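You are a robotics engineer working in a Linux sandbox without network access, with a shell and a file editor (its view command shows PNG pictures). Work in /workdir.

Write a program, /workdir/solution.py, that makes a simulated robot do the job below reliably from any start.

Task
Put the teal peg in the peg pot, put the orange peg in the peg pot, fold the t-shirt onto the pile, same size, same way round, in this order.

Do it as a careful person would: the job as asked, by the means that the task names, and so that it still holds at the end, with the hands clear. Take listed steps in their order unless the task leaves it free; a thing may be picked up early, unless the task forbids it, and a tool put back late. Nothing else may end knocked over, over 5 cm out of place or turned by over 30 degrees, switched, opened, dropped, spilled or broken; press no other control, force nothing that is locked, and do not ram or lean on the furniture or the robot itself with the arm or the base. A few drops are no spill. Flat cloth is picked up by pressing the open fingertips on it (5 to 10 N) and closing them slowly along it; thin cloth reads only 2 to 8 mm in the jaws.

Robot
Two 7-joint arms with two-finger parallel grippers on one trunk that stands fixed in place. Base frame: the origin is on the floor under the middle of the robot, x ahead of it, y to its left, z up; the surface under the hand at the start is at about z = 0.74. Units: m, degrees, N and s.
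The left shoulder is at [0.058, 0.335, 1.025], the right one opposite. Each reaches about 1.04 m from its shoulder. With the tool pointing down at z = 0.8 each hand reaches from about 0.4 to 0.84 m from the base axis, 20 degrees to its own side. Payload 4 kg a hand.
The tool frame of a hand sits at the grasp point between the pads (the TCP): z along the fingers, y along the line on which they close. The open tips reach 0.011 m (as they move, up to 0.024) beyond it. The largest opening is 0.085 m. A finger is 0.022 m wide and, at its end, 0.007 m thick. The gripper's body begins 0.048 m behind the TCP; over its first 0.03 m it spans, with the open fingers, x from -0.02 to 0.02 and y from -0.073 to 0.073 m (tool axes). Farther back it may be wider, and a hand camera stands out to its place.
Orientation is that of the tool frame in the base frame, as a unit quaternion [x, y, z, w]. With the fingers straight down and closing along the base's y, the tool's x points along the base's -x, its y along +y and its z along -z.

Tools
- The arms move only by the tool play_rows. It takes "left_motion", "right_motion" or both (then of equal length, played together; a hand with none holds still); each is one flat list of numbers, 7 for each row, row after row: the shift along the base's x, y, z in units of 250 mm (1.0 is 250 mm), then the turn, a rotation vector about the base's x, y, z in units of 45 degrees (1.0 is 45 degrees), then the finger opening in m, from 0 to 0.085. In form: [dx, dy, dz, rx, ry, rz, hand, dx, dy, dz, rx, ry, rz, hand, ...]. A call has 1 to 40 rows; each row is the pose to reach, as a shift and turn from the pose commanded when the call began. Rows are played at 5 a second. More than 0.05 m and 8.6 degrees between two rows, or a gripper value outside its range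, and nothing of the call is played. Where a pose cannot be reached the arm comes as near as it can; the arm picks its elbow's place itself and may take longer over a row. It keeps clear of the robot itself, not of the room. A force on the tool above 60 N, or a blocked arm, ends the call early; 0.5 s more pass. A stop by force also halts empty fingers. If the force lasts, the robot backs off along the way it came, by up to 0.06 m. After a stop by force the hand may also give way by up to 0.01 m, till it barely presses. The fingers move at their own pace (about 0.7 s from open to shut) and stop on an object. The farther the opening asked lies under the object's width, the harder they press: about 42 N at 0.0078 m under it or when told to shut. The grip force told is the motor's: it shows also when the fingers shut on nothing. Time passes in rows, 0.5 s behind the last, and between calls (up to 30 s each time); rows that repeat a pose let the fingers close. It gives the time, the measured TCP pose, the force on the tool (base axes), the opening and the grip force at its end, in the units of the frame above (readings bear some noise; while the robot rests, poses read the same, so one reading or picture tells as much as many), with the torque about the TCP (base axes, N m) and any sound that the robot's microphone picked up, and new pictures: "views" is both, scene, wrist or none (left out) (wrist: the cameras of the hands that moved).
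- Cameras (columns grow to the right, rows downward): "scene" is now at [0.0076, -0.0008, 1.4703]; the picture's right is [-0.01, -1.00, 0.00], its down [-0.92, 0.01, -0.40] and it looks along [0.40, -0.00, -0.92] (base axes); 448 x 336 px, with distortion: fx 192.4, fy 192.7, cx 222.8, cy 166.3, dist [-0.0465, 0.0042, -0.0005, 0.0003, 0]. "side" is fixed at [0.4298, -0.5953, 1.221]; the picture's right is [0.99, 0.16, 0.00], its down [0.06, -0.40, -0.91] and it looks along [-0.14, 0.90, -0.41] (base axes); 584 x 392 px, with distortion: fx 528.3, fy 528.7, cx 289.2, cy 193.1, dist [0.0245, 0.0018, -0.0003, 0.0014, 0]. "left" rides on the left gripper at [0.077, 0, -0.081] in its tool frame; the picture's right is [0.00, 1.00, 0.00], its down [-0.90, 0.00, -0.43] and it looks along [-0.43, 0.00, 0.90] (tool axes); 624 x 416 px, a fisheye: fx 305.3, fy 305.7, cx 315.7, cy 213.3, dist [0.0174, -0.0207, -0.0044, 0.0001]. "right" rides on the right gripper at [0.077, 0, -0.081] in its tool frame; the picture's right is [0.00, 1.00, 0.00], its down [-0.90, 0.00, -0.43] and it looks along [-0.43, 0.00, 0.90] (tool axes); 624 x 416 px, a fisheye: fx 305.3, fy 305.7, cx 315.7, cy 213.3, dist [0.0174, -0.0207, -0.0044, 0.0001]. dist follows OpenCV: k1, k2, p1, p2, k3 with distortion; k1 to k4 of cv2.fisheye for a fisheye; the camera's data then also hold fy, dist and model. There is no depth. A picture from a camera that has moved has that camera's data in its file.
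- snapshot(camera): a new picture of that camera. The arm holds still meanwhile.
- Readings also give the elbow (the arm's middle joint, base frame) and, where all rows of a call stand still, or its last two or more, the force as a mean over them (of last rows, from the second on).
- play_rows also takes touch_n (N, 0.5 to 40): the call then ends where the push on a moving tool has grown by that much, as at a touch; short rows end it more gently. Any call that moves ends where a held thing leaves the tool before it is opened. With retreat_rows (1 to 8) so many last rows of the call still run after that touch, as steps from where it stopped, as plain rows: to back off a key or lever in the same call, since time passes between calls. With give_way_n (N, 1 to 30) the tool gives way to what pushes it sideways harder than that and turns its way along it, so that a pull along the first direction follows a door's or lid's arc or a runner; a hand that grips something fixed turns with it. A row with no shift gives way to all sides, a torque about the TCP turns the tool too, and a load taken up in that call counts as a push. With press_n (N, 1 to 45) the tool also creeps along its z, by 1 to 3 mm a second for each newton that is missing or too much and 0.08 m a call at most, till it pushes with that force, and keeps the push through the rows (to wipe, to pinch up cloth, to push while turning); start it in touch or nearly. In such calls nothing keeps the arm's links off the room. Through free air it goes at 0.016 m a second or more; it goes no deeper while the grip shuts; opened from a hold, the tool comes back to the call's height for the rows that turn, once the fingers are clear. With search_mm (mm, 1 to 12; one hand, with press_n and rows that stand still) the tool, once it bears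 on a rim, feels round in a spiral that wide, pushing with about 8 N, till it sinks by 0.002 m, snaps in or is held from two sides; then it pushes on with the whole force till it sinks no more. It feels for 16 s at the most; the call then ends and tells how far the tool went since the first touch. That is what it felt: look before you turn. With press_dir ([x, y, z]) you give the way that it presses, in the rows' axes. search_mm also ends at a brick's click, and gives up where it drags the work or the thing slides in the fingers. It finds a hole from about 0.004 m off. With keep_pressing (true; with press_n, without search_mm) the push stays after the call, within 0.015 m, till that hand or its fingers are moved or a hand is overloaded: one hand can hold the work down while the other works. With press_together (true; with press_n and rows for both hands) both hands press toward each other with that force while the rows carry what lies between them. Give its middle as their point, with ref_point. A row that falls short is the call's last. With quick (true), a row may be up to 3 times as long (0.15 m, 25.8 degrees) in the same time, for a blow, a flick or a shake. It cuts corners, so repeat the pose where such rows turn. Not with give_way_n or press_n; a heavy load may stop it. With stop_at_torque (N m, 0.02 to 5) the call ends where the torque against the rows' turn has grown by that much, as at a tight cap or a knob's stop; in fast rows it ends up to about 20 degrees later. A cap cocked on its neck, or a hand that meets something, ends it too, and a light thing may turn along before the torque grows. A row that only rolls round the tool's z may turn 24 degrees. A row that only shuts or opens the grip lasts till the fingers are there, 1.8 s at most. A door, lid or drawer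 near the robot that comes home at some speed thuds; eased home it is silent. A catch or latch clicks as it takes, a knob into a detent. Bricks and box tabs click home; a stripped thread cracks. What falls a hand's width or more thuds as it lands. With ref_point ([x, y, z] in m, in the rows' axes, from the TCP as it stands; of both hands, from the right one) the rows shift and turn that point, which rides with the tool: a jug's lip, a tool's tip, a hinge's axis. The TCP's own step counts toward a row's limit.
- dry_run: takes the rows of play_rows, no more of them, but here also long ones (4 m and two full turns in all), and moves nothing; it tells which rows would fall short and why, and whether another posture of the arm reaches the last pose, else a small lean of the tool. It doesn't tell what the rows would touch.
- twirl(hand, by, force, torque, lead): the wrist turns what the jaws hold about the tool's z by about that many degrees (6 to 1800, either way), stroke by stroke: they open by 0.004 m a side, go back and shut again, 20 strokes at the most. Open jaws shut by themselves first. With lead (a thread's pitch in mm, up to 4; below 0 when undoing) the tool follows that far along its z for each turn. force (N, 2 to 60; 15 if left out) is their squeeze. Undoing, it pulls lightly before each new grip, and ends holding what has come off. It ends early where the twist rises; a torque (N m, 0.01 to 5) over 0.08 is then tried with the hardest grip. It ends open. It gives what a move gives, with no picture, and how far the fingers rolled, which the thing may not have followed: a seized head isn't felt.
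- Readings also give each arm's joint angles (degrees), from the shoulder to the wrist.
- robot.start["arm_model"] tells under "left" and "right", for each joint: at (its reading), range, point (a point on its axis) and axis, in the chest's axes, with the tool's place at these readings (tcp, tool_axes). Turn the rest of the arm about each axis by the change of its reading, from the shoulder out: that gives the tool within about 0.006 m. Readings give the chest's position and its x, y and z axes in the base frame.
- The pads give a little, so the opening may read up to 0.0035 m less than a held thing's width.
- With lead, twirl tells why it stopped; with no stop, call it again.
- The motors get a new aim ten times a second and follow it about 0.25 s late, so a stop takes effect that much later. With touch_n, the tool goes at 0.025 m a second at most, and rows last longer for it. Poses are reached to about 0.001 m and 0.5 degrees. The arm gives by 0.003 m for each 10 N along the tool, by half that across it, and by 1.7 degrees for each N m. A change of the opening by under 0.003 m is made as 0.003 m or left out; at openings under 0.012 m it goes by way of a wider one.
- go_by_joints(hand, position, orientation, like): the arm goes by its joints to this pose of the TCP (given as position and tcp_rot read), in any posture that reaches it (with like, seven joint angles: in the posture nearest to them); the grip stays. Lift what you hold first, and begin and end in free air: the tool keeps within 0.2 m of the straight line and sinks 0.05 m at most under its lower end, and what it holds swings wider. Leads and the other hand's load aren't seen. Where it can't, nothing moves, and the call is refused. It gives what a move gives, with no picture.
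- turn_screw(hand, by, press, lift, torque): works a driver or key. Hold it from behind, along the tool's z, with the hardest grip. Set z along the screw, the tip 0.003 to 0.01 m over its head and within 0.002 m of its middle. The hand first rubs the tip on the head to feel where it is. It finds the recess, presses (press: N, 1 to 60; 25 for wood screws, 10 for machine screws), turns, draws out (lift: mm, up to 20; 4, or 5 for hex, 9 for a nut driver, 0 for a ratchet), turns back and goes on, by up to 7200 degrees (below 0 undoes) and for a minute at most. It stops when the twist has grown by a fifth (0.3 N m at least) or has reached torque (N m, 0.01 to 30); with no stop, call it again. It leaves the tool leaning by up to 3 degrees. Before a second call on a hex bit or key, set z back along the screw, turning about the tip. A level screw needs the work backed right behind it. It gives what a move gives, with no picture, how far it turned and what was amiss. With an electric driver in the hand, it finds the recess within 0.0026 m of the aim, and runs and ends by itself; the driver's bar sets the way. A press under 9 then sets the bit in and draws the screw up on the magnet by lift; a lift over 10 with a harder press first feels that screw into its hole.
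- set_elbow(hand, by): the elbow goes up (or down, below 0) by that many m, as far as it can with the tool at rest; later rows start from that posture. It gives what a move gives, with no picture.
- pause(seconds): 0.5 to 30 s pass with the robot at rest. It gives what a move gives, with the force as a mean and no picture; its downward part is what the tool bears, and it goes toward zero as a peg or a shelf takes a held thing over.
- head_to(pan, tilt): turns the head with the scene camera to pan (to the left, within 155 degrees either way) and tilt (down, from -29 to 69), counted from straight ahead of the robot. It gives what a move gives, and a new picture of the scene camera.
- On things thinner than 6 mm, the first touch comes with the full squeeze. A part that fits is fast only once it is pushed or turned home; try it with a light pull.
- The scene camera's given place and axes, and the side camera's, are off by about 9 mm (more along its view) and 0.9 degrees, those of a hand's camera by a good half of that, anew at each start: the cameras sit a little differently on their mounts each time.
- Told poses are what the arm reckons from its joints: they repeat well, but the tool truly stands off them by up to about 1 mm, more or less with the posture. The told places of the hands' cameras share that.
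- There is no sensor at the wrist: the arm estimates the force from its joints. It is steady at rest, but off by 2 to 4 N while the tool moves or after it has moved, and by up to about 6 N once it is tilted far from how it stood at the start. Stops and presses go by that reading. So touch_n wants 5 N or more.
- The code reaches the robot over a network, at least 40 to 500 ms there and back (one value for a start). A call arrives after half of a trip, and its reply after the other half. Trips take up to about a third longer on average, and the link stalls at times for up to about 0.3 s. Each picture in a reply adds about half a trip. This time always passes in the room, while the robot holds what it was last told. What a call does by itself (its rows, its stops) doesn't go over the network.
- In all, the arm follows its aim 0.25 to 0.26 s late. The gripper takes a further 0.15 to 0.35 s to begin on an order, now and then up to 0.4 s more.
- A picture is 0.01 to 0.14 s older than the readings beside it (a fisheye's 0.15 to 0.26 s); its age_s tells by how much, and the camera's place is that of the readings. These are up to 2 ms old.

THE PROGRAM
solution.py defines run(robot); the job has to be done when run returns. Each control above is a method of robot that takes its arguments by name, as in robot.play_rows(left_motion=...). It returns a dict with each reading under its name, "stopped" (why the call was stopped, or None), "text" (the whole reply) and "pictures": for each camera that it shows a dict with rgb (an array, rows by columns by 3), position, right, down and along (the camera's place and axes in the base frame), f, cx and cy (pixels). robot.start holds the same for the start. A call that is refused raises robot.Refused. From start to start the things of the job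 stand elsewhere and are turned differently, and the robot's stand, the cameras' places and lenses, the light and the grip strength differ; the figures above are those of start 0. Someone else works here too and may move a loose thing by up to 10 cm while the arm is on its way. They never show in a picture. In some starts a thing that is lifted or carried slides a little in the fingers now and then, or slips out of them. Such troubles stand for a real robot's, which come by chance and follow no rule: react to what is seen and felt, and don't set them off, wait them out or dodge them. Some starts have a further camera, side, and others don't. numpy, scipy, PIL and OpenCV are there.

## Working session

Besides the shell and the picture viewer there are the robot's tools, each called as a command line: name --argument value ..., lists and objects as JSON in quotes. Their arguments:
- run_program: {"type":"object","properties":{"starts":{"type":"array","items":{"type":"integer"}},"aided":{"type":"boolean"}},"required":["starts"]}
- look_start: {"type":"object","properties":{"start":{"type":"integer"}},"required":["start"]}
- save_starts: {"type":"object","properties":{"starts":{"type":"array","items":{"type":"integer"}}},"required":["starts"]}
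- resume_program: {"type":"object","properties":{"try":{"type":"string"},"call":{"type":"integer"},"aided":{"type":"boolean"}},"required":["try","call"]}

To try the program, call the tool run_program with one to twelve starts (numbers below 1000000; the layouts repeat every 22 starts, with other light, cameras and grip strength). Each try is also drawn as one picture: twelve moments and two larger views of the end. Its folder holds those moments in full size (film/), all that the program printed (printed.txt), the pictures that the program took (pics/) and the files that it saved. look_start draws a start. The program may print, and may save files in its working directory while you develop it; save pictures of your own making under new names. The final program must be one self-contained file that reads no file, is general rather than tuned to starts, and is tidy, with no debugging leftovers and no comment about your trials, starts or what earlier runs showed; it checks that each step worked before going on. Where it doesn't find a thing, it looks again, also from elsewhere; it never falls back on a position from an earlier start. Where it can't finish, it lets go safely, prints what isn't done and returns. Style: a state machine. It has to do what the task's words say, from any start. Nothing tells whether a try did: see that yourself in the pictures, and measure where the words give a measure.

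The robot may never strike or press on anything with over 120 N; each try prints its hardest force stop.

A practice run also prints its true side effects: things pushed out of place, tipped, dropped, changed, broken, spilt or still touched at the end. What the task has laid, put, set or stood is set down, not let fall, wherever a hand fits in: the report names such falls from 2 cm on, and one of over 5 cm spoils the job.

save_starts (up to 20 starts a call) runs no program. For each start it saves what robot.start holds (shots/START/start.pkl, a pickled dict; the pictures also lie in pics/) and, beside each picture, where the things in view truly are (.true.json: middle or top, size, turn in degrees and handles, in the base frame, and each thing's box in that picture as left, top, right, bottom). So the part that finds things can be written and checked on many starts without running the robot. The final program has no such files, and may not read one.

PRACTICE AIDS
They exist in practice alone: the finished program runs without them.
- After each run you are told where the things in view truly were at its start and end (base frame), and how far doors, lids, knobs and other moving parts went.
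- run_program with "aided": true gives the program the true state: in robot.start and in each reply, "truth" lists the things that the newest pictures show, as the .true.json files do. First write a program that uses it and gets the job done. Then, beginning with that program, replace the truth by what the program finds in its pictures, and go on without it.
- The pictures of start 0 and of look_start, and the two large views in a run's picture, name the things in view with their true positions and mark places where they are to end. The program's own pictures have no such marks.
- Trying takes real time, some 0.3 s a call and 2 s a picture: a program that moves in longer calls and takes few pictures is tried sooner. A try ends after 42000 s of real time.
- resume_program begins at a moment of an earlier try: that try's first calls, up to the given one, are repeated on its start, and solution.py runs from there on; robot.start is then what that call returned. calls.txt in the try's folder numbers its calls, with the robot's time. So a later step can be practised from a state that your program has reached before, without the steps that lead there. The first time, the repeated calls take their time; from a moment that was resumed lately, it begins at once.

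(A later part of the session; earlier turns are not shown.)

run_program --starts '[2,6,7,8,19,0,24,28,29,30,13,9]' --aided true

```text
start 2: the program ran to its end; ended at 114 s after 47 calls; force stops 0; side effects: none; picture: runs/006_start2/film.png
truly, at the start (base frame, m): teal peg middle [0.346, 0.082, 0.748], turned 167.0 degrees; peg pot top [0.616, 0.165, 0.75], turned -85.0 degrees; orange peg middle [0.478, 0.106, 0.754], turned -52.0 degrees; yellow t-shirt middle [0.473, -0.146, 0.775], its own corners (two of the hem, then the upper outer ends) [[0.427, -0.145, 0.743], [0.466, -0.157, 0.741], [0.507, -0.224, 0.741], [0.468, -0.042, 0.741]], the middle of its top edge [0.527, -0.139, 0.746], 20% lying open; peg mat middle [0.552, 0.159, 0.743], turned -85.0 degrees; peg pot middle [0.616, 0.165, 0.766], turned -85.0 degrees
truly, at the end (base frame, m): teal peg middle [0.615, 0.144, 0.758], turned -175.0 degrees; peg pot top [0.616, 0.165, 0.75], turned -85.0 degrees; orange peg middle [0.614, 0.185, 0.758], turned 5.0 degrees; yellow t-shirt middle [0.404, -0.151, 0.751], its own corners (two of the hem, then the upper outer ends) [[0.537, -0.066, 0.756], [0.52, -0.291, 0.747], [0.405, -0.346, 0.744], [0.397, 0.084, 0.751]], the middle of its top edge [0.297, -0.15, 0.742], 51% lying open; folded blue t-shirt middle [0.499, -0.565, 0.78], turned -111.0 degrees; peg mat middle [0.552, 0.159, 0.743], turned -85.0 degrees; folded green t-shirt middle [0.508, -0.562, 0.759], turned -113.0 degrees; peg pot middle [0.616, 0.165, 0.766], turned -85.0 degrees; clothes board middle [0.506, -0.563, 0.744], turned -112.0 degrees
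k [0.527, -0.139, 0.746] open 0.2 top 0.858
[+557] sleeve shut t 75.5 stop None | l [0.4542, -0.0541, 0.7662] F[-1.3, -1.9, 6.2] w0.0043 g11.5 | r [0.5226, -0.2329, 0.7662] F[0.7, 1.7, 7.5] w0.0041 g12.2
[+679] hang t 78.8 stop None | l [0.8094, 0.0619, 1.1111] F[1.5, -0.9, 2.5] w0.0041 g11.1 | r [0.8102, -0.3622, 1.1096] F[0.0, -1.3, 1.1] w0.0041 g11.8
      own [[0.876, -0.022, 0.783], [0.855, -0.302, 0.796], [0.819, -0.341, 1.093], [0.822, 0.067, 1.092]] neck [0.855, -0.151, 0.99] open 0.2 top 1.111
[+789] laid t 81.8 stop None | l [0.4503, 0.0618, 0.7723] F[0.4, -1.0, 2.4] w0.0041 g11.5 | r [0.4495, -0.3624, 0.7723] F[1.2, 1.9, 0.0] w0.0041 g11.6
[+866] lay1 t 85.3 stop None | l [0.5504, 0.1098, 0.9994] F[0.9, -0.3, 0.3] w0.04 g0.0 | r [0.5504, -0.4106, 1.0001] F[-0.9, -1.7, 0.0] w0.04 g0.1
      own [[0.75, -0.008, 0.753], [0.739, -0.305, 0.752], [0.447, -0.338, 0.75], [0.457, 0.071, 0.748]] neck [0.555, -0.155, 0.746] open 0.7 top 0.771
[+879] shoulder above t 90.1 stop None | l [0.5426, -0.0542, 0.9068] F[0.3, 0.4, 0.4] w0.04 g0.0 | r [0.5375, -0.2545, 0.905] F[-1.4, -0.2, -0.7] w0.04 g0.1
      own [[0.75, -0.008, 0.753], [0.739, -0.305, 0.752], [0.447, -0.338, 0.75], [0.457, 0.071, 0.748]] neck [0.555, -0.155, 0.746] open 0.7 top 0.771
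[+1114] shoulder shut t 96.9 stop None | l [0.5424, -0.0553, 0.7687] F[-0.5, -1.3, 4.2] w0.0032 g14.2 | r [0.5389, -0.2549, 0.7687] F[0.4, -0.2, 7.4] w0.0043 g38.1
[+1284] hang2 t 101.2 stop None | l [0.7996, -0.0561, 1.2187] F[1.2, -1.6, 1.8] w0.0032 g14.6 | r [0.8002, -0.2454, 1.2202] F[2.0, 0.7, 0.6] w0.0041 g38.2
      own [[0.865, -0.101, 1.003], [0.853, -0.263, 1.013], [0.827, -0.319, 1.104], [0.87, 0.011, 1.088]] neck [0.782, -0.154, 1.19] open 0.19 top 1.219
[+1416] laid2 t 106.3 stop None | l [0.3404, -0.0567, 0.7707] F[1.2, -1.4, 5.1] w0.0032 g14.3 | r [0.3414, -0.2453, 0.773] F[1.4, 0.4, 10.2] w0.0041 g37.9
[+1509] lay2 t 110.8 stop None | l [0.46, 0.1195, 1.0496] F[2.1, -0.8, 0.7] w0.0448 g0.0 | r [0.4602, -0.4209, 1.0502] F[-0.3, 0.2, -1.4] w0.0448 g0.1
      own [[0.537, -0.066, 0.756], [0.52, -0.291, 0.747], [0.405, -0.346, 0.744], [0.397, 0.084, 0.751]] neck [0.297, -0.15, 0.742] open 0.51 top 0.781
[+1514] pause t 112.4 stop None | l [0.4599, 0.1188, 1.0488] F[1.0, -0.8, 1.3] w0.0448 g0.0 | r [0.4601, -0.4206, 1.0499] F[-0.6, 0.4, -1.3] w0.0448 g0.1
[+1518] pause t 114.0 stop None | l [0.46, 0.1188, 1.0489] F[1.0, -0.8, 1.2] w0.0448 g0.1 | r [0.4601, -0.4206, 1.0499] F[-0.6, 0.5, -1.4] w0.0448 g0.0

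start 6: the program ran to its end; ended at 104 s after 47 calls; force stops 1, the hardest at 74 N; side effects: none; picture: runs/006_start6/film.png
truly, at the start (base frame, m): teal peg middle [0.403, 0.175, 0.754], turned 16.0 degrees; peg pot top [0.51, 0.222, 0.75], turned -96.0 degrees; orange peg middle [0.261, 0.206, 0.748], turned 77.0 degrees; yellow t-shirt middle [0.442, -0.054, 0.775], its own corners (two of the hem, then the upper outer ends) [[0.398, -0.04, 0.743], [0.433, -0.063, 0.741], [0.454, -0.138, 0.741], [0.466, 0.048, 0.741]], the middle of its top edge [0.497, -0.062, 0.746], 21% lying open; peg pot middle [0.51, 0.222, 0.766], turned -96.0 degrees; peg mat middle [0.445, 0.228, 0.743], turned -96.0 degrees
truly, at the end (base frame, m): teal peg middle [0.499, 0.197, 0.758], turned -9.0 degrees; peg pot top [0.509, 0.221, 0.75], turned -96.0 degrees; orange peg middle [0.29, 0.297, 0.748], turned 76.0 degrees; yellow t-shirt middle [0.442, -0.054, 0.775], its own corners (two of the hem, then the upper outer ends) [[0.398, -0.04, 0.743], [0.433, -0.063, 0.741], [0.454, -0.138, 0.741], [0.466, 0.048, 0.741]], the middle of its top edge [0.497, -0.062, 0.746], 21% lying open; peg pot middle [0.509, 0.221, 0.766], turned -96.0 degrees; peg mat middle [0.445, 0.228, 0.743], turned -96.0 degrees; folded blue t-shirt middle [0.507, -0.496, 0.78], turned -111.0 degrees; folded green t-shirt middle [0.517, -0.493, 0.759], turned -114.0 degrees; clothes board middle [0.514, -0.494, 0.744], turned -112.0 degrees
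4539, -0.263, 0.7798] F[0.1, 0.7, -0.1] w0.0 g26.7
[+359] lay1 t 92.5 stop None | l [0.551, 0.2099, 0.9987] F[1.1, -0.2, -0.7] w0.04 g0.1 | r [0.5501, -0.31, 1.0016] F[-2.3, -0.7, -0.8] w0.04 g0.1
      own [[0.398, -0.04, 0.743], [0.433, -0.063, 0.741], [0.454, -0.138, 0.741], [0.466, 0.048, 0.741]] neck [0.497, -0.062, 0.746] open 0.21 top 0.858
[+370] shoulder above t 94.6 stop None | l [0.4915, 0.038, 0.9005] F[0.9, -0.3, 0.4] w0.04 g0.1 | r [0.4791, -0.16, 0.9035] F[-0.3, -0.4, -0.2] w0.04 g0.3
      own [[0.398, -0.04, 0.743], [0.433, -0.063, 0.741], [0.454, -0.138, 0.741], [0.466, 0.048, 0.741]] neck [0.497, -0.062, 0.746] open 0.21 top 0.858
[+374] shoulder shut t 96.0 stop None | l [0.4926, 0.0406, 0.8595] F[-0.9, -0.7, 0.3] w0.04 g0.1 | r [0.4795, -0.1603, 0.8203] F[0.3, 0.7, 0.1] w0.04 g0.1
     ! left hand out of reach, approached as far as the arm can: row 2 (row 2: joint 1, 7 at its end (1 is at the shoulder); short by 0.042 m and 0.0 degrees)
[+386] hang2 t 97.3 stop None | l [0.4934, 0.0421, 0.97] F[0.6, -1.0, 0.6] w0.0 g28.2 | r [0.479, -0.1607, 0.9404] F[-0.1, 0.0, -1.1] w0.0 g28.3
     ! left hand out of reach, approached as far as the arm can: row 3 (row 3: joint 1 at its end (1 is at the shoulder); short by 0.01 m and 1.0 degrees)
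      own [[0.398, -0.04, 0.743], [0.433, -0.063, 0.741], [0.454, -0.138, 0.741], [0.466, 0.048, 0.741]] neck [0.497, -0.062, 0.746] open 0.21 top 0.858
[+392] laid2 t 98.5 stop None | l [0.4996, 0.0422, 0.9734] F[-0.7, 0.3, 0.3] w0.0 g28.1 | r [0.4471, -0.1608, 0.9103] F[0.1, 0.6, -1.0] w0.0 g28.1
     ! left hand out of reach, approached as far as the arm can: row 1 (row 1: joint 1 at its end (1 is at the shoulder); short by 0.005 m and 1.0 degrees)
[+401] lay2 t 100.6 stop None | l [0.4875, 0.0426, 1.014] F[1.2, -1.0, -0.5] w0.0452 g0.0 | r [0.4273, -0.1604, 0.9709] F[-0.7, -0.5, -0.2] w0.0452 g0.1
     ! left hand out of reach, approached as far as the arm can: row 3 (row 3: joint 1 at its end (1 is at the shoulder); short by 0.021 m and 0.0 degrees)
      own [[0.398, -0.04, 0.743], [0.433, -0.063, 0.741], [0.454, -0.138, 0.741], [0.466, 0.048, 0.741]] neck [0.497, -0.062, 0.746] open 0.21 top 0.858
[+405] pause t 102.6 stop None | l [0.4875, 0.0427, 1.0138] F[1.3, -0.8, -0.6] w0.0452 g0.1 | r [0.4275, -0.1604, 0.9705] F[-0.7, -0.4, -0.1] w0.0452 g0.0
[+408] pause t 104.3 stop None | l [0.4875, 0.0427, 1.0138] F[1.3, -0.7, -0.6] w0.0452 g0.1 | r [0.4275, -0.1604, 0.9705] F[-0.7, -0.4, -0.1] w0.0452 g0.1

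start 7: the program ran to its end; ended at 92 s after 32 calls; force stops 0; side effects: none; picture: runs/006_start7/film.png
truly, at the start (base frame, m): teal peg middle [0.393, 0.145, 0.752], turned 154.0 degrees; peg pot top [0.599, 0.167, 0.75], turned -86.0 degrees; orange peg middle [0.467, 0.083, 0.754], turned -76.0 degrees; yellow t-shirt middle [0.451, -0.126, 0.775], its own corners (two of the hem, then the upper outer ends) [[0.405, -0.124, 0.743], [0.445, -0.137, 0.741], [0.485, -0.205, 0.741], [0.449, -0.022, 0.741]], the middle of its top edge [0.506, -0.121, 0.746], 20% lying open; peg mat middle [0.534, 0.163, 0.743], turned -86.0 degrees; peg pot middle [0.599, 0.167, 0.766], turned -86.0 degrees
truly, at the end (base frame, m): teal peg middle [0.578, 0.166, 0.758], turned 99.0 degrees; peg pot top [0.599, 0.167, 0.75], turned -86.0 degrees; orange peg middle [0.615, 0.167, 0.758], turned -86.0 degrees; yellow t-shirt middle [0.36, -0.13, 0.749], its own corners (two of the hem, then the upper outer ends) [[0.531, 0.034, 0.751], [0.532, -0.281, 0.742], [0.336, -0.326, 0.749], [0.366, 0.064, 0.751]], the middle of its top edge [0.328, -0.128, 0.753], 61% lying open; peg mat middle [0.534, 0.163, 0.743], turned -86.0 degrees; peg pot middle [0.599, 0.167, 0.766], turned -86.0 degrees; folded blue t-shirt middle [0.544, -0.568, 0.78], turned -116.0 degrees; folded green t-shirt middle [0.553, -0.563, 0.759], turned -118.0 degrees; clothes board middle [0.551, -0.566, 0.744], turned -117.0 degrees
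]] neck [0.506, -0.121, 0.746] open 0.2 top 0.858
[+400] sleeve shut t 56.6 stop None | l [0.4347, -0.0335, 0.7663] F[-2.7, -1.1, 7.3] w0.0038 g44.5 | r [0.4993, -0.2135, 0.7662] F[0.4, 1.2, 8.2] w0.0035 g44.7
[+556] hang t 60.1 stop None | l [0.8003, 0.0824, 1.1111] F[1.2, -0.7, 0.6] w0.0038 g44.7 | r [0.8006, -0.3408, 1.1099] F[-0.4, 0.5, 0.8] w0.0035 g44.9
      own [[0.863, 0.0, 0.783], [0.848, -0.281, 0.799], [0.808, -0.319, 1.095], [0.813, 0.076, 1.091]] neck [0.851, -0.131, 0.99] open 0.2 top 1.108
[+679] laid t 63.6 stop None | l [0.4407, 0.0819, 0.7739] F[1.4, -0.4, 4.0] w0.0038 g45.0 | r [0.4396, -0.3419, 0.7722] F[0.2, 0.9, 1.9] w0.0035 g44.5
[+769] lay1 t 66.7 stop None | l [0.5503, 0.1302, 1.0005] F[-0.6, -0.3, 0.1] w0.04 g0.0 | r [0.5502, -0.3898, 1.0007] F[-1.1, -0.8, 0.4] w0.0403 g0.1
      own [[0.737, 0.024, 0.748], [0.729, -0.287, 0.751], [0.443, -0.317, 0.754], [0.45, 0.081, 0.75]] neck [0.543, -0.134, 0.746] open 0.69 top 0.774
[+781] shoulder above t 70.0 stop None | l [0.5297, -0.0343, 0.905] F[-0.9, -0.5, 1.0] w0.04 g0.0 | r [0.5262, -0.233, 0.9051] F[-0.4, -2.0, -0.1] w0.0403 g0.1
      own [[0.737, 0.024, 0.748], [0.729, -0.287, 0.751], [0.443, -0.317, 0.754], [0.45, 0.081, 0.75]] neck [0.543, -0.134, 0.746] open 0.69 top 0.774
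[+887] shoulder shut t 73.8 stop None | l [0.5301, -0.0358, 0.7681] F[-1.3, -1.3, 4.2] w0.0035 g45.2 | r [0.5276, -0.2318, 0.7679] F[-0.3, 0.9, 4.4] w0.0035 g44.8
[+1073] hang2 t 78.3 stop None | l [0.7899, -0.0349, 1.2205] F[1.6, 0.2, -0.2] w0.0035 g44.9 | r [0.7895, -0.2249, 1.2188] F[-0.1, -1.0, 1.2] w0.0035 g45.0
      own [[0.88, -0.003, 1.047], [0.886, -0.203, 1.026], [0.818, -0.26, 1.093], [0.839, 0.0, 1.081]] neck [0.805, -0.137, 1.204] open 0.22 top 1.226
[+1261] laid2 t 82.5 stop None | l [0.3314, -0.0357, 0.7728] F[2.5, -1.6, 5.8] w0.0035 g45.2 | r [0.3299, -0.2245, 0.7696] F[1.0, 1.1, 2.4] w0.0035 g44.7
[+1382] lay2 t 87.5 stop None | l [0.4501, 0.1401, 1.0502] F[-1.0, 0.6, 0.0] w0.0451 g0.0 | r [0.4497, -0.3997, 1.0494] F[-1.5, -0.1, 0.9] w0.0451 g0.0
      own [[0.531, 0.034, 0.751], [0.532, -0.281, 0.742], [0.336, -0.326, 0.749], [0.366, 0.064, 0.751]] neck [0.328, -0.128, 0.753] open 0.61 top 0.78
[+1387] pause t 89.7 stop None | l [0.45, 0.14, 1.0501] F[-1.0, 0.4, -0.2] w0.0451 g0.0 | r [0.4497, -0.3997, 1.0494] F[-1.5, 0.0, 1.0] w0.0451 g0.1
[+1390] pause t 91.4 stop None | l [0.45, 0.14, 1.0501] F[-1.2, 0.6, -0.2] w0.0451 g0.0 | r [0.4497, -0.3997, 1.0494] F[-1.3, -0.1, 1.0] w0.0451 g0.1

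start 8: the program ran to its end; ended at 77 s after 32 calls; force stops 0; side effects: none; picture: runs/006_start8/film.png
truly, at the start (base frame, m): teal peg middle [0.381, 0.177, 0.754], turned -6.0 degrees; peg pot top [0.544, 0.236, 0.75], turned -80.0 degrees; orange peg middle [0.443, 0.219, 0.754], turned -86.0 degrees; yellow t-shirt middle [0.416, -0.095, 0.775], its own corners (two of the hem, then the upper outer ends) [[0.372, -0.106, 0.743], [0.413, -0.108, 0.741], [0.471, -0.161, 0.741], [0.383, 0.004, 0.741]], the middle of its top edge [0.467, -0.074, 0.746], 21% lying open; peg pot middle [0.544, 0.236, 0.766], turned -80.0 degrees; peg mat middle [0.48, 0.225, 0.743], turned -80.0 degrees
truly, at the end (base frame, m): teal peg middle [0.547, 0.215, 0.758], turned 10.0 degrees; peg pot top [0.544, 0.236, 0.75], turned -80.0 degrees; orange peg middle [0.541, 0.256, 0.758], turned 9.0 degrees; yellow t-shirt middle [0.416, -0.095, 0.775], its own corners (two of the hem, then the upper outer ends) [[0.372, -0.106, 0.743], [0.413, -0.108, 0.741], [0.471, -0.161, 0.741], [0.383, 0.004, 0.741]], the middle of its top edge [0.467, -0.074, 0.746], 21% lying open; peg pot middle [0.544, 0.236, 0.766], turned -80.0 degrees; peg mat middle [0.48, 0.225, 0.743], turned -80.0 degrees
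 open 0.21 top 0.858
[+264] shoulder above t 65.0 stop None | l [0.4639, 0.0728, 0.9434] F[0.3, -1.9, 1.0] w0.0347 g0.0 | r [0.3005, -0.241, 0.9926] F[-1.9, -0.8, 0.0] w0.0347 g0.0
     ! left hand out of reach, approached as far as the arm can: row 4 (row 4: joint 1, 7 at its end (1 is at the shoulder); short by 0.012 m and 2.0 degrees)
      own [[0.372, -0.106, 0.743], [0.413, -0.108, 0.741], [0.471, -0.161, 0.741], [0.383, 0.004, 0.741]] neck [0.467, -0.074, 0.746] open 0.21 top 0.858
[+268] shoulder shut t 66.6 stop None | l [0.4635, 0.0728, 0.9404] F[1.3, -1.0, 2.6] w0.0301 g0.1 | r [0.3004, -0.2417, 0.9613] F[-1.0, -0.1, 0.5] w0.0301 g0.0
     ! left hand out of reach, approached as far as the arm can: row 1 (row 1: joint 1, 7 at its end (1 is at the shoulder); short by 0.041 m and 4.0 degrees)
[+287] hang2 t 70.1 stop None | l [0.4655, 0.0731, 1.1414] F[-0.1, -0.5, -1.6] w0.0 g27.6 | r [0.324, -0.2453, 1.1961] F[-2.7, 0.4, 0.5] w0.0 g28.4
     ! left hand out of reach, approached as far as the arm can: row 6 (row 6: joint 1 at its end (1 is at the shoulder); short by 0.032 m and 4.0 degrees)
      own [[0.372, -0.106, 0.743], [0.413, -0.108, 0.741], [0.471, -0.161, 0.741], [0.383, 0.004, 0.741]] neck [0.467, -0.074, 0.746] open 0.21 top 0.858
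[+293] laid2 t 71.3 stop None | l [0.4721, 0.0704, 1.1361] F[-0.7, -0.4, -1.2] w0.0 g27.8 | r [0.2934, -0.2443, 1.1649] F[-0.7, 0.5, 1.2] w0.0 g28.1
     ! left hand out of reach, approached as far as the arm can: row 1 (row 1: joint 1 at its end (1 is at the shoulder); short by 0.018 m and 1.0 degrees)
[+305] lay2 t 73.1 stop None | l [0.4696, 0.072, 1.1453] F[-1.2, -1.7, 0.4] w0.0451 g0.0 | r [0.2879, -0.2442, 1.1814] F[-1.3, 0.5, -0.2] w0.0448 g0.1
     ! left hand out of reach, approached as far as the arm can: row 2 (row 2: joint 1 at its end (1 is at the shoulder); short by 0.021 m and 0.0 degrees)
     ! right hand out of reach, approached as far as the arm can: row 2 (row 2: joint 6 at its end (1 is at the shoulder); short by 0.016 m and 0.0 degrees)
      own [[0.372, -0.106, 0.743], [0.413, -0.108, 0.741], [0.471, -0.161, 0.741], [0.383, 0.004, 0.741]] neck [0.467, -0.074, 0.746] open 0.21 top 0.858
[+311] pause t 75.1 stop None | l [0.4694, 0.0718, 1.1454] F[-1.0, -1.6, 0.3] w0.0451 g0.1 | r [0.2884, -0.2444, 1.1811] F[-1.6, 0.4, -0.2] w0.0448 g0.0
[+316] pause t 76.8 stop None | l [0.4694, 0.0718, 1.1454] F[-1.0, -1.7, 0.4] w0.0451 g0.0 | r [0.2884, -0.2444, 1.1811] F[-1.8, 0.4, -0.2] w0.0448 g0.1

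start 19: the program ran to its end; ended at 86 s after 32 calls; force stops 0; side effects: none; picture: runs/006_start19/film.png
truly, at the start (base frame, m): teal peg middle [0.416, 0.131, 0.753], turned 41.0 degrees; peg pot top [0.587, 0.196, 0.75], turned 88.0 degrees; orange peg middle [0.311, 0.135, 0.748], turned -32.0 degrees; yellow t-shirt middle [0.455, -0.217, 0.775], its own corners (two of the hem, then the upper outer ends) [[0.412, -0.233, 0.743], [0.453, -0.23, 0.741], [0.516, -0.277, 0.741], [0.412, -0.122, 0.741]], the middle of its top edge [0.504, -0.191, 0.747], 20% lying open; peg mat middle [0.526, 0.212, 0.743], turned -88.0 degrees; peg pot middle [0.587, 0.196, 0.766], turned 88.0 degrees
truly, at the end (base frame, m): teal peg middle [0.566, 0.197, 0.758], turned -94.0 degrees; peg pot top [0.587, 0.196, 0.75], turned 87.0 degrees; orange peg middle [0.601, 0.195, 0.758], turned -91.0 degrees; yellow t-shirt middle [0.496, -0.096, 0.745], its own corners (two of the hem, then the upper outer ends) [[0.68, 0.052, 0.742], [0.712, -0.218, 0.748], [0.415, -0.315, 0.753], [0.416, 0.11, 0.751]], the middle of its top edge [0.298, -0.098, 0.742], 85% lying open; peg mat middle [0.526, 0.212, 0.743], turned -88.0 degrees; peg pot middle [0.587, 0.196, 0.766], turned 87.0 degrees; folded blue t-shirt middle [0.569, -0.55, 0.78], turned -107.0 degrees; folded green t-shirt middle [0.579, -0.549, 0.759], turned -110.0 degrees; clothes board middle [0.575, -0.547, 0.744], turned -108.0 degrees
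741]] neck [0.504, -0.191, 0.747] open 0.2 top 0.858
[+329] sleeve shut t 54.1 stop None | l [0.4031, -0.1381, 0.7658] F[0.5, -1.0, 5.1] w0.0041 g22.2 | r [0.5328, -0.2792, 0.7665] F[0.1, 0.4, 6.6] w0.0041 g21.8
[+494] hang t 57.0 stop None | l [0.3296, 0.1122, 1.1095] F[1.5, -0.7, -0.3] w0.0041 g22.2 | r [0.33, -0.312, 1.1105] F[-0.4, 1.8, -0.4] w0.0041 g21.7
      own [[0.31, 0.03, 0.776], [0.344, -0.249, 0.796], [0.33, -0.291, 1.094], [0.33, 0.121, 1.087]] neck [0.377, -0.102, 0.988] open 0.21 top 1.104
[+642] laid t 60.8 stop None | l [0.4795, 0.1124, 0.772] F[-1.3, 0.2, -0.9] w0.0041 g22.0 | r [0.4794, -0.3119, 0.7724] F[0.3, 0.2, -0.1] w0.0041 g21.9
[+718] lay1 t 63.7 stop None | l [0.5498, 0.16, 1.001] F[-0.3, -0.9, 0.5] w0.0401 g0.0 | r [0.5496, -0.3602, 1.0006] F[-1.4, 0.0, -0.2] w0.0401 g0.2
      own [[0.345, 0.039, 0.744], [0.368, -0.25, 0.743], [0.481, -0.288, 0.756], [0.489, 0.122, 0.744]] neck [0.587, -0.109, 0.742] open 0.53 top 0.777
[+727] shoulder above t 65.9 stop None | l [0.5738, -0.0089, 0.9037] F[0.7, 0.2, 1.2] w0.0401 g0.0 | r [0.57, -0.2083, 0.9037] F[-1.4, -1.0, 0.5] w0.0401 g0.1
      own [[0.345, 0.039, 0.744], [0.368, -0.25, 0.743], [0.481, -0.288, 0.756], [0.489, 0.122, 0.744]] neck [0.587, -0.109, 0.742] open 0.53 top 0.777
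[+797] shoulder shut t 68.8 stop None | l [0.5741, -0.0088, 0.7659] F[-0.9, -1.3, 5.5] w0.002 g21.8 | r [0.571, -0.2071, 0.7698] F[-3.4, 0.1, 13.4] w0.0024 g21.8
[+962] hang2 t 73.2 stop None | l [0.7892, -0.0053, 1.219] F[-2.2, 1.6, -0.9] w0.002 g22.0 | r [0.7899, -0.1953, 1.2202] F[-1.5, -1.0, -1.5] w0.0024 g22.0
      own [[0.751, 0.025, 0.8], [0.739, -0.224, 0.809], [0.808, -0.236, 1.082], [0.848, 0.035, 1.072]] neck [0.83, -0.096, 1.191] open 0.14 top 1.225
[+1075] laid2 t 77.5 stop None | l [0.3299, -0.0049, 0.7692] F[0.5, 0.0, 4.3] w0.002 g22.3 | r [0.3301, -0.195, 0.7714] F[0.0, -0.8, 3.6] w0.0024 g21.9
[+1165] lay2 t 82.2 stop None | l [0.4495, 0.1705, 1.0499] F[-0.9, -1.8, -0.2] w0.0452 g0.0 | r [0.4501, -0.37, 1.0504] F[-2.5, 1.4, -0.8] w0.0449 g0.0
      own [[0.68, 0.052, 0.742], [0.712, -0.218, 0.748], [0.415, -0.315, 0.753], [0.416, 0.11, 0.751]] neck [0.298, -0.098, 0.742] open 0.85 top 0.771
[+1169] pause t 84.2 stop None | l [0.4494, 0.1699, 1.049] F[0.7, -0.8, 0.4] w0.0452 g0.1 | r [0.4501, -0.3702, 1.0501] F[-2.5, 1.4, -0.9] w0.0449 g0.1
[+1174] pause t 85.9 stop None | l [0.4494, 0.17, 1.049] F[0.8, -0.8, 0.3] w0.0452 g0.0 | r [0.4501, -0.3702, 1.0501] F[-2.4, 1.4, -0.9] w0.0449 g0.0

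start 0: the program ran to its end; ended at 73 s after 32 calls; force stops 0; side effects: none; picture: runs/006_start0/film.png
truly, at the start (base frame, m): teal peg middle [0.343, 0.136, 0.748], turned -1.0 degrees; peg pot top [0.522, 0.25, 0.75], turned -118.0 degrees; orange peg middle [0.369, 0.228, 0.752], turned -71.0 degrees; yellow t-shirt middle [0.351, -0.04, 0.775], its own corners (two of the hem, then the upper outer ends) [[0.305, -0.037, 0.743], [0.344, -0.051, 0.741], [0.383, -0.119, 0.741], [0.351, 0.065, 0.741]], the middle of its top edge [0.406, -0.036, 0.746], 21% lying open; peg pot middle [0.522, 0.25, 0.766], turned -118.0 degrees; peg mat middle [0.465, 0.281, 0.743], turned -118.0 degrees
truly, at the end (base frame, m): teal peg middle [0.514, 0.232, 0.758], turned -27.0 degrees; peg pot top [0.522, 0.25, 0.75], turned -118.0 degrees; orange peg middle [0.533, 0.268, 0.758], turned -28.0 degrees; yellow t-shirt middle [0.351, -0.04, 0.775], its own corners (two of the hem, then the upper outer ends) [[0.305, -0.037, 0.743], [0.344, -0.051, 0.741], [0.383, -0.119, 0.741], [0.351, 0.065, 0.741]], the middle of its top edge [0.406, -0.036, 0.746], 21% lying open; peg pot middle [0.522, 0.25, 0.766], turned -118.0 degrees; peg mat middle [0.465, 0.281, 0.743], turned -118.0 degrees
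-0.1, -1.9, -0.6] w0.0399 g0.1
      own [[0.305, -0.037, 0.743], [0.344, -0.051, 0.741], [0.383, -0.119, 0.741], [0.351, 0.065, 0.741]] neck [0.406, -0.036, 0.746] open 0.21 top 0.858
[+263] shoulder above t 62.7 stop None | l [0.3926, 0.0787, 0.9151] F[-0.2, 0.5, 1.6] w0.0488 g0.0 | r [0.4009, -0.1611, 1.008] F[1.7, -2.7, 1.6] w0.0488 g0.0
     ! left hand out of reach, approached as far as the arm can: row 6 (row 6: joint 1, 7 at its end (1 is at the shoulder); short by 0.033 m and 3.0 degrees)
      own [[0.305, -0.037, 0.743], [0.344, -0.051, 0.741], [0.383, -0.119, 0.741], [0.351, 0.065, 0.741]] neck [0.406, -0.036, 0.746] open 0.21 top 0.858
[+266] shoulder shut t 63.6 stop None | l [0.3916, 0.0787, 0.9099] F[0.2, -1.0, 1.9] w0.0488 g0.1 | r [0.4014, -0.1611, 0.9767] F[0.5, -3.7, 1.8] w0.0488 g0.0
     ! left hand out of reach, approached as far as the arm can: row 1 (row 1: joint 1, 7 at its end (1 is at the shoulder); short by 0.03 m and 1.0 degrees)
[+279] hang2 t 66.2 stop None | l [0.5202, 0.06, 1.1541] F[1.8, -0.4, -0.3] w0.0 g29.8 | r [0.5132, -0.1684, 1.2764] F[2.3, -1.8, 0.3] w0.0 g33.5
     ! right hand out of reach, approached as far as the arm can: row 9 (row 9: joint 1, 6 at its end (1 is at the shoulder); short by 0.015 m and 1.0 degrees)
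      own [[0.305, -0.037, 0.743], [0.344, -0.051, 0.741], [0.383, -0.119, 0.741], [0.351, 0.065, 0.741]] neck [0.406, -0.036, 0.746] open 0.21 top 0.858
[+289] laid2 t 68.1 stop None | l [0.3886, 0.0605, 1.028] F[-0.4, 1.2, 3.3] w0.0 g29.4 | r [0.5535, -0.1581, 1.0868] F[1.0, -1.6, 0.7] w0.0 g33.7
     ! left hand out of reach, approached as far as the arm can: row 5 (row 5: joint 1 at its end (1 is at the shoulder); short by 0.035 m and 5.0 degrees)
[+302] lay2 t 69.9 stop None | l [0.3755, 0.061, 1.0678] F[-0.1, 1.0, 0.7] w0.0449 g0.0 | r [0.5334, -0.1592, 1.1468] F[1.5, -2.0, -0.9] w0.0449 g0.1
     ! left hand out of reach, approached as far as the arm can: row 3 (row 3: joint 1 at its end (1 is at the shoulder); short by 0.021 m and 0.0 degrees)
      own [[0.305, -0.037, 0.743], [0.344, -0.051, 0.741], [0.383, -0.119, 0.741], [0.351, 0.065, 0.741]] neck [0.406, -0.036, 0.746] open 0.21 top 0.858
[+308] pause t 71.7 stop None | l [0.3757, 0.0612, 1.0675] F[-0.2, 1.1, 0.9] w0.0449 g0.0 | r [0.5335, -0.1593, 1.1465] F[1.0, -2.0, -0.6] w0.0449 g0.0
[+313] pause t 73.3 stop None | l [0.3757, 0.0612, 1.0674] F[-0.1, 1.1, 0.8] w0.0449 g0.1 | r [0.5335, -0.1593, 1.1465] F[1.1, -2.0, -0.5] w0.0449 g0.1

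start 24: the program ran to its end; ended at 90 s after 32 calls; force stops 0; side effects: none; picture: runs/006_start24/film.png
truly, at the start (base frame, m): teal peg middle [0.346, 0.082, 0.748], turned 167.0 degrees; peg pot top [0.616, 0.165, 0.75], turned -85.0 degrees; orange peg middle [0.478, 0.106, 0.754], turned -52.0 degrees; yellow t-shirt middle [0.473, -0.146, 0.775], its own corners (two of the hem, then the upper outer ends) [[0.427, -0.145, 0.743], [0.466, -0.157, 0.741], [0.507, -0.224, 0.741], [0.468, -0.042, 0.741]], the middle of its top edge [0.527, -0.139, 0.746], 20% lying open; peg mat middle [0.552, 0.159, 0.743], turned -85.0 degrees; peg pot middle [0.616, 0.165, 0.766], turned -85.0 degrees
truly, at the end (base frame, m): teal peg middle [0.616, 0.143, 0.758], turned -175.0 degrees; peg pot top [0.616, 0.165, 0.75], turned -85.0 degrees; orange peg middle [0.615, 0.185, 0.758], turned 5.0 degrees; yellow t-shirt middle [0.471, -0.147, 0.747], its own corners (two of the hem, then the upper outer ends) [[0.693, -0.004, 0.743], [0.668, -0.252, 0.742], [0.442, -0.254, 0.76], [0.43, -0.044, 0.757]], the middle of its top edge [0.338, -0.151, 0.764], 74% lying open; folded blue t-shirt middle [0.499, -0.565, 0.78], turned -111.0 degrees; peg mat middle [0.552, 0.159, 0.743], turned -85.0 degrees; folded green t-shirt middle [0.508, -0.562, 0.759], turned -113.0 degrees; peg pot middle [0.616, 0.165, 0.766], turned -85.0 degrees; clothes board middle [0.506, -0.563, 0.744], turned -112.0 degrees
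.741]] neck [0.527, -0.139, 0.746] open 0.2 top 0.858
[+528] sleeve shut t 53.8 stop None | l [0.4547, -0.054, 0.7663] F[-1.5, -0.3, 6.0] w0.0053 g9.1 | r [0.5223, -0.2326, 0.7664] F[0.3, 2.1, 7.5] w0.004 g11.9
[+638] hang t 56.5 stop None | l [0.3303, 0.0621, 1.1094] F[0.5, -1.0, 1.4] w0.0053 g8.8 | r [0.3298, -0.3621, 1.1092] F[-0.8, 1.5, -0.1] w0.004 g11.4
      own [[0.334, -0.023, 0.778], [0.333, -0.296, 0.794], [0.33, -0.341, 1.093], [0.332, 0.061, 1.085]] neck [0.387, -0.15, 0.989] open 0.22 top 1.104
[+787] laid t 60.7 stop None | l [0.4805, 0.0615, 0.7717] F[0.4, -0.4, 1.3] w0.0053 g8.1 | r [0.4797, -0.3619, 0.7722] F[0.5, 0.2, 2.0] w0.004 g11.4
[+862] lay1 t 64.2 stop None | l [0.5504, 0.1096, 0.9987] F[0.7, 0.2, 1.1] w0.0403 g0.1 | r [0.5496, -0.4103, 1.0001] F[0.0, 0.5, 1.3] w0.0399 g0.1
      own [[0.364, -0.038, 0.754], [0.374, -0.289, 0.742], [0.482, -0.343, 0.756], [0.495, 0.063, 0.75]] neck [0.59, -0.155, 0.742] open 0.53 top 0.772
[+874] shoulder above t 67.7 stop None | l [0.5782, -0.0553, 0.9035] F[0.7, 0.9, 1.4] w0.0403 g0.0 | r [0.5719, -0.2544, 0.9033] F[-0.5, -0.3, 0.5] w0.0399 g0.0
      own [[0.364, -0.038, 0.754], [0.374, -0.289, 0.742], [0.482, -0.343, 0.756], [0.495, 0.063, 0.75]] neck [0.59, -0.155, 0.742] open 0.53 top 0.772
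[+1093] shoulder shut t 74.6 stop None | l [0.5786, -0.0578, 0.7661] F[0.0, -1.2, 5.1] w0.004 g14.4 | r [0.5726, -0.254, 0.7664] F[-1.0, 2.3, 6.7] w0.0036 g12.2
[+1261] hang2 t 78.9 stop None | l [0.7997, -0.056, 1.2189] F[0.9, -1.7, -0.7] w0.004 g14.1 | r [0.7992, -0.2453, 1.2201] F[0.0, -0.7, 0.3] w0.0036 g11.3
      own [[0.731, -0.016, 0.803], [0.757, -0.27, 0.807], [0.855, -0.235, 1.066], [0.843, -0.075, 1.063]] neck [0.818, -0.149, 1.205] open 0.18 top 1.218
[+1360] laid2 t 82.7 stop None | l [0.3402, -0.0568, 0.7705] F[1.8, -1.8, 5.0] w0.004 g14.0 | r [0.3398, -0.2453, 0.7712] F[3.2, 3.8, 4.0] w0.0036 g12.6
[+1452] lay2 t 86.5 stop None | l [0.4599, 0.1197, 1.0502] F[0.2, 1.3, -0.1] w0.0449 g0.0 | r [0.4596, -0.4197, 1.05] F[-0.6, 1.5, 0.7] w0.0455 g0.0
      own [[0.693, -0.004, 0.743], [0.668, -0.252, 0.742], [0.442, -0.254, 0.76], [0.43, -0.044, 0.757]] neck [0.338, -0.151, 0.764] open 0.74 top 0.791
[+1457] pause t 88.2 stop None | l [0.4602, 0.1192, 1.0487] F[-0.1, 1.0, 0.6] w0.0449 g0.0 | r [0.4596, -0.42, 1.0496] F[-1.0, 0.9, 0.6] w0.0455 g0.1
[+1461] pause t 89.8 stop None | l [0.4602, 0.1192, 1.0487] F[-0.2, 1.2, 0.6] w0.0449 g0.2 | r [0.4596, -0.42, 1.0496] F[-1.2, 0.9, 0.7] w0.0455 g0.1

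start 28: the program ran to its end; ended at 99 s after 32 calls; force stops 0; side effects: none; picture: runs/006_start28/film.png
truly, at the start (base frame, m): teal peg middle [0.403, 0.175, 0.754], turned 16.0 degrees; peg pot top [0.51, 0.222, 0.75], turned -96.0 degrees; orange peg middle [0.261, 0.206, 0.748], turned 77.0 degrees; yellow t-shirt middle [0.442, -0.054, 0.775], its own corners (two of the hem, then the upper outer ends) [[0.398, -0.04, 0.743], [0.433, -0.062, 0.741], [0.454, -0.138, 0.741], [0.466, 0.048, 0.741]], the middle of its top edge [0.497, -0.062, 0.746], 21% lying open; peg pot middle [0.51, 0.222, 0.766], turned -96.0 degrees; peg mat middle [0.445, 0.228, 0.743], turned -96.0 degrees; folded blue t-shirt middle [0.508, -0.496, 0.78], turned -111.0 degrees; folded green t-shirt middle [0.517, -0.493, 0.759], turned -114.0 degrees; clothes board middle [0.514, -0.494, 0.744], turned -112.0 degrees
truly, at the end (base frame, m): teal peg middle [0.509, 0.202, 0.758], turned -6.0 degrees; peg pot top [0.509, 0.222, 0.75], turned -96.0 degrees; orange peg middle [0.51, 0.242, 0.758], turned 173.0 degrees; yellow t-shirt middle [0.369, -0.057, 0.748], its own corners (two of the hem, then the upper outer ends) [[0.55, 0.078, 0.743], [0.591, -0.178, 0.742], [0.387, -0.213, 0.749], [0.287, 0.105, 0.741]], the middle of its top edge [0.276, -0.043, 0.747], 71% lying open; peg mat middle [0.445, 0.228, 0.743], turned -96.0 degrees; peg pot middle [0.509, 0.222, 0.766], turned -96.0 degrees; folded blue t-shirt middle [0.508, -0.496, 0.78], turned -111.0 degrees; folded green t-shirt middle [0.517, -0.493, 0.759], turned -114.0 degrees; clothes board middle [0.514, -0.494, 0.744], turned -112.0 degrees
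F[0.8, 1.2, 1.5] w0.0047 g21.8 | r [0.3304, -0.262, 1.1103] F[-0.3, 0.7, 0.1] w0.0047 g3.6
      own [[0.349, 0.085, 0.777], [0.345, -0.2, 0.796], [0.331, -0.24, 1.094], [0.332, 0.164, 1.087]] neck [0.376, -0.05, 0.986] open 0.19 top 1.102
[+880] laid t 69.7 stop stopped in row 14 (left hand): the arm was blocked (hand on something outside); the commanded pose is now the measured one | l [0.5036, 0.151, 0.8094] F[1.1, 0.0, 4.8] w0.0047 g21.9 | r [0.4799, -0.2618, 0.7722] F[-0.7, 0.6, 0.3] w0.0047 g3.5
[+985] lay1 t 73.6 stop None | l [0.5497, 0.211, 0.9988] F[2.6, 1.9, 0.5] w0.0402 g0.0 | r [0.5496, -0.3103, 1.0003] F[-0.6, 0.4, 0.8] w0.0398 g0.1
      own [[0.346, 0.091, 0.742], [0.366, -0.195, 0.742], [0.48, -0.245, 0.756], [0.507, 0.158, 0.78]] neck [0.598, -0.068, 0.742] open 0.56 top 0.795
[+999] shoulder above t 77.3 stop None | l [0.5902, 0.0336, 0.9031] F[1.0, 1.5, 0.7] w0.0316 g0.2 | r [0.5764, -0.1672, 0.9046] F[-1.7, 0.1, 2.1] w0.0296 g0.1
      own [[0.346, 0.091, 0.742], [0.366, -0.195, 0.742], [0.48, -0.245, 0.756], [0.507, 0.158, 0.78]] neck [0.598, -0.068, 0.742] open 0.56 top 0.795
[+1121] shoulder shut t 81.9 stop None | l [0.5905, 0.0321, 0.7655] F[-0.1, -0.4, 4.9] w0.0023 g21.7 | r [0.5762, -0.1661, 0.7663] F[-0.1, 0.9, 5.2] w0.0035 g21.7
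[+1272] hang2 t 85.6 stop None | l [0.6808, 0.0463, 1.2078] F[1.1, -1.1, -0.4] w0.0023 g21.7 | r [0.6775, -0.1461, 1.2047] F[-1.9, 0.9, 1.0] w0.0031 g21.6
     ! right hand out of reach, approached as far as the arm can: row 11 (row 11: joint 1 at its end (1 is at the shoulder); short by 0.006 m and 0.0 degrees)
      own [[0.609, 0.069, 0.785], [0.69, -0.138, 0.799], [0.709, -0.139, 1.05], [0.71, 0.066, 1.044]] neck [0.695, -0.046, 1.184] open 0.15 top 1.192
[+1391] laid2 t 90.1 stop None | l [0.2253, 0.0421, 0.7683] F[6.8, -1.8, 28.1] w0.0023 g21.5 | r [0.328, -0.1439, 0.7712] F[-2.3, 5.2, 3.5] w0.0035 g21.7
[+1497] lay2 t 94.5 stop None | l [0.3402, 0.2208, 1.0389] F[1.7, 0.8, 1.5] w0.0449 g0.0 | r [0.4489, -0.3201, 1.0497] F[0.1, 1.0, 0.7] w0.0449 g0.1
      own [[0.55, 0.078, 0.743], [0.591, -0.178, 0.742], [0.387, -0.213, 0.749], [0.287, 0.105, 0.741]] neck [0.276, -0.043, 0.747] open 0.71 top 0.782
[+1504] pause t 96.9 stop None | l [0.3402, 0.2208, 1.0388] F[1.5, 1.2, 1.6] w0.0449 g0.0 | r [0.4498, -0.3202, 1.0498] F[-0.3, 0.9, 1.4] w0.0449 g0.0
[+1510] pause t 98.8 stop None | l [0.3402, 0.2208, 1.0388] F[1.4, 1.1, 1.7] w0.0449 g0.0 | r [0.4498, -0.3202, 1.0498] F[-0.2, 0.9, 1.3] w0.0449 g0.1

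start 29: the program ran to its end; ended at 90 s after 32 calls; force stops 0; side effects: none; picture: runs/006_start29/film.png
truly, at the start (base frame, m): teal peg middle [0.393, 0.145, 0.752], turned 154.0 degrees; peg pot top [0.599, 0.168, 0.75], turned -86.0 degrees; orange peg middle [0.467, 0.083, 0.754], turned -76.0 degrees; yellow t-shirt middle [0.451, -0.126, 0.775], its own corners (two of the hem, then the upper outer ends) [[0.405, -0.124, 0.743], [0.445, -0.137, 0.741], [0.485, -0.204, 0.741], [0.449, -0.021, 0.741]], the middle of its top edge [0.506, -0.12, 0.746], 20% lying open; peg mat middle [0.534, 0.164, 0.743], turned -86.0 degrees; peg pot middle [0.599, 0.168, 0.766], turned -86.0 degrees; folded blue t-shirt middle [0.544, -0.567, 0.78], turned -116.0 degrees
truly, at the end (base frame, m): teal peg middle [0.583, 0.166, 0.758], turned 97.0 degrees; peg pot top [0.599, 0.168, 0.75], turned -86.0 degrees; orange peg middle [0.614, 0.168, 0.758], turned -86.0 degrees; yellow t-shirt middle [0.451, -0.126, 0.775], its own corners (two of the hem, then the upper outer ends) [[0.405, -0.124, 0.743], [0.445, -0.137, 0.741], [0.485, -0.204, 0.741], [0.449, -0.021, 0.741]], the middle of its top edge [0.506, -0.12, 0.746], 20% lying open; peg mat middle [0.534, 0.164, 0.743], turned -86.0 degrees; peg pot middle [0.599, 0.168, 0.766], turned -86.0 degrees; folded blue t-shirt middle [0.544, -0.567, 0.78], turned -116.0 degrees; folded green t-shirt middle [0.553, -0.563, 0.759], turned -118.0 degrees; clothes board middle [0.551, -0.565, 0.744], turned -117.0 degrees
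] F[1.5, -0.7, 1.1] w0.04 g0.1
      own [[0.405, -0.124, 0.743], [0.445, -0.137, 0.741], [0.485, -0.204, 0.741], [0.449, -0.021, 0.741]] neck [0.506, -0.12, 0.746] open 0.2 top 0.858
[+305] shoulder above t 76.2 stop None | l [0.5066, 0.0455, 0.9461] F[0.1, -0.4, -0.2] w0.0326 g0.1 | r [0.527, -0.2885, 0.9421] F[2.2, -0.2, 3.3] w0.0336 g0.0
     ! left hand out of reach, approached as far as the arm can: row 3 (row 3: joint 1, 7 at its end (1 is at the shoulder); short by 0.01 m and 1.0 degrees)
      own [[0.405, -0.124, 0.743], [0.445, -0.137, 0.741], [0.485, -0.204, 0.741], [0.449, -0.021, 0.741]] neck [0.506, -0.12, 0.746] open 0.2 top 0.858
[+310] shoulder shut t 78.5 stop None | l [0.5048, 0.0433, 0.9355] F[-0.1, -0.3, 0.0] w0.0301 g0.0 | r [0.527, -0.2886, 0.9172] F[3.5, -1.8, -0.4] w0.0294 g0.0
     ! left hand out of reach, approached as far as the arm can: row 1 (row 1: joint 1, 7 at its end (1 is at the shoulder); short by 0.026 m and 2.0 degrees)
[+320] hang2 t 80.3 stop None | l [0.5057, 0.0447, 0.9859] F[-0.1, -0.4, -1.5] w0.0 g34.3 | r [0.5267, -0.2883, 0.9976] F[-1.7, 1.0, 2.3] w0.0 g35.0
     ! left hand out of reach, approached as far as the arm can: row 2 (row 2: joint 1 at its end (1 is at the shoulder); short by 0.03 m and 2.0 degrees)
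      own [[0.405, -0.124, 0.743], [0.445, -0.137, 0.741], [0.485, -0.204, 0.741], [0.449, -0.021, 0.741]] neck [0.506, -0.12, 0.746] open 0.2 top 0.858
[+327] laid2 t 82.2 stop None | l [0.5079, 0.0444, 0.9863] F[-0.3, -0.8, -1.1] w0.0 g34.2 | r [0.4955, -0.2891, 0.9674] F[3.1, 0.0, 2.3] w0.0 g34.8
     ! left hand out of reach, approached as far as the arm can: row 1 (row 1: joint 1 at its end (1 is at the shoulder); short by 0.013 m and 2.0 degrees)
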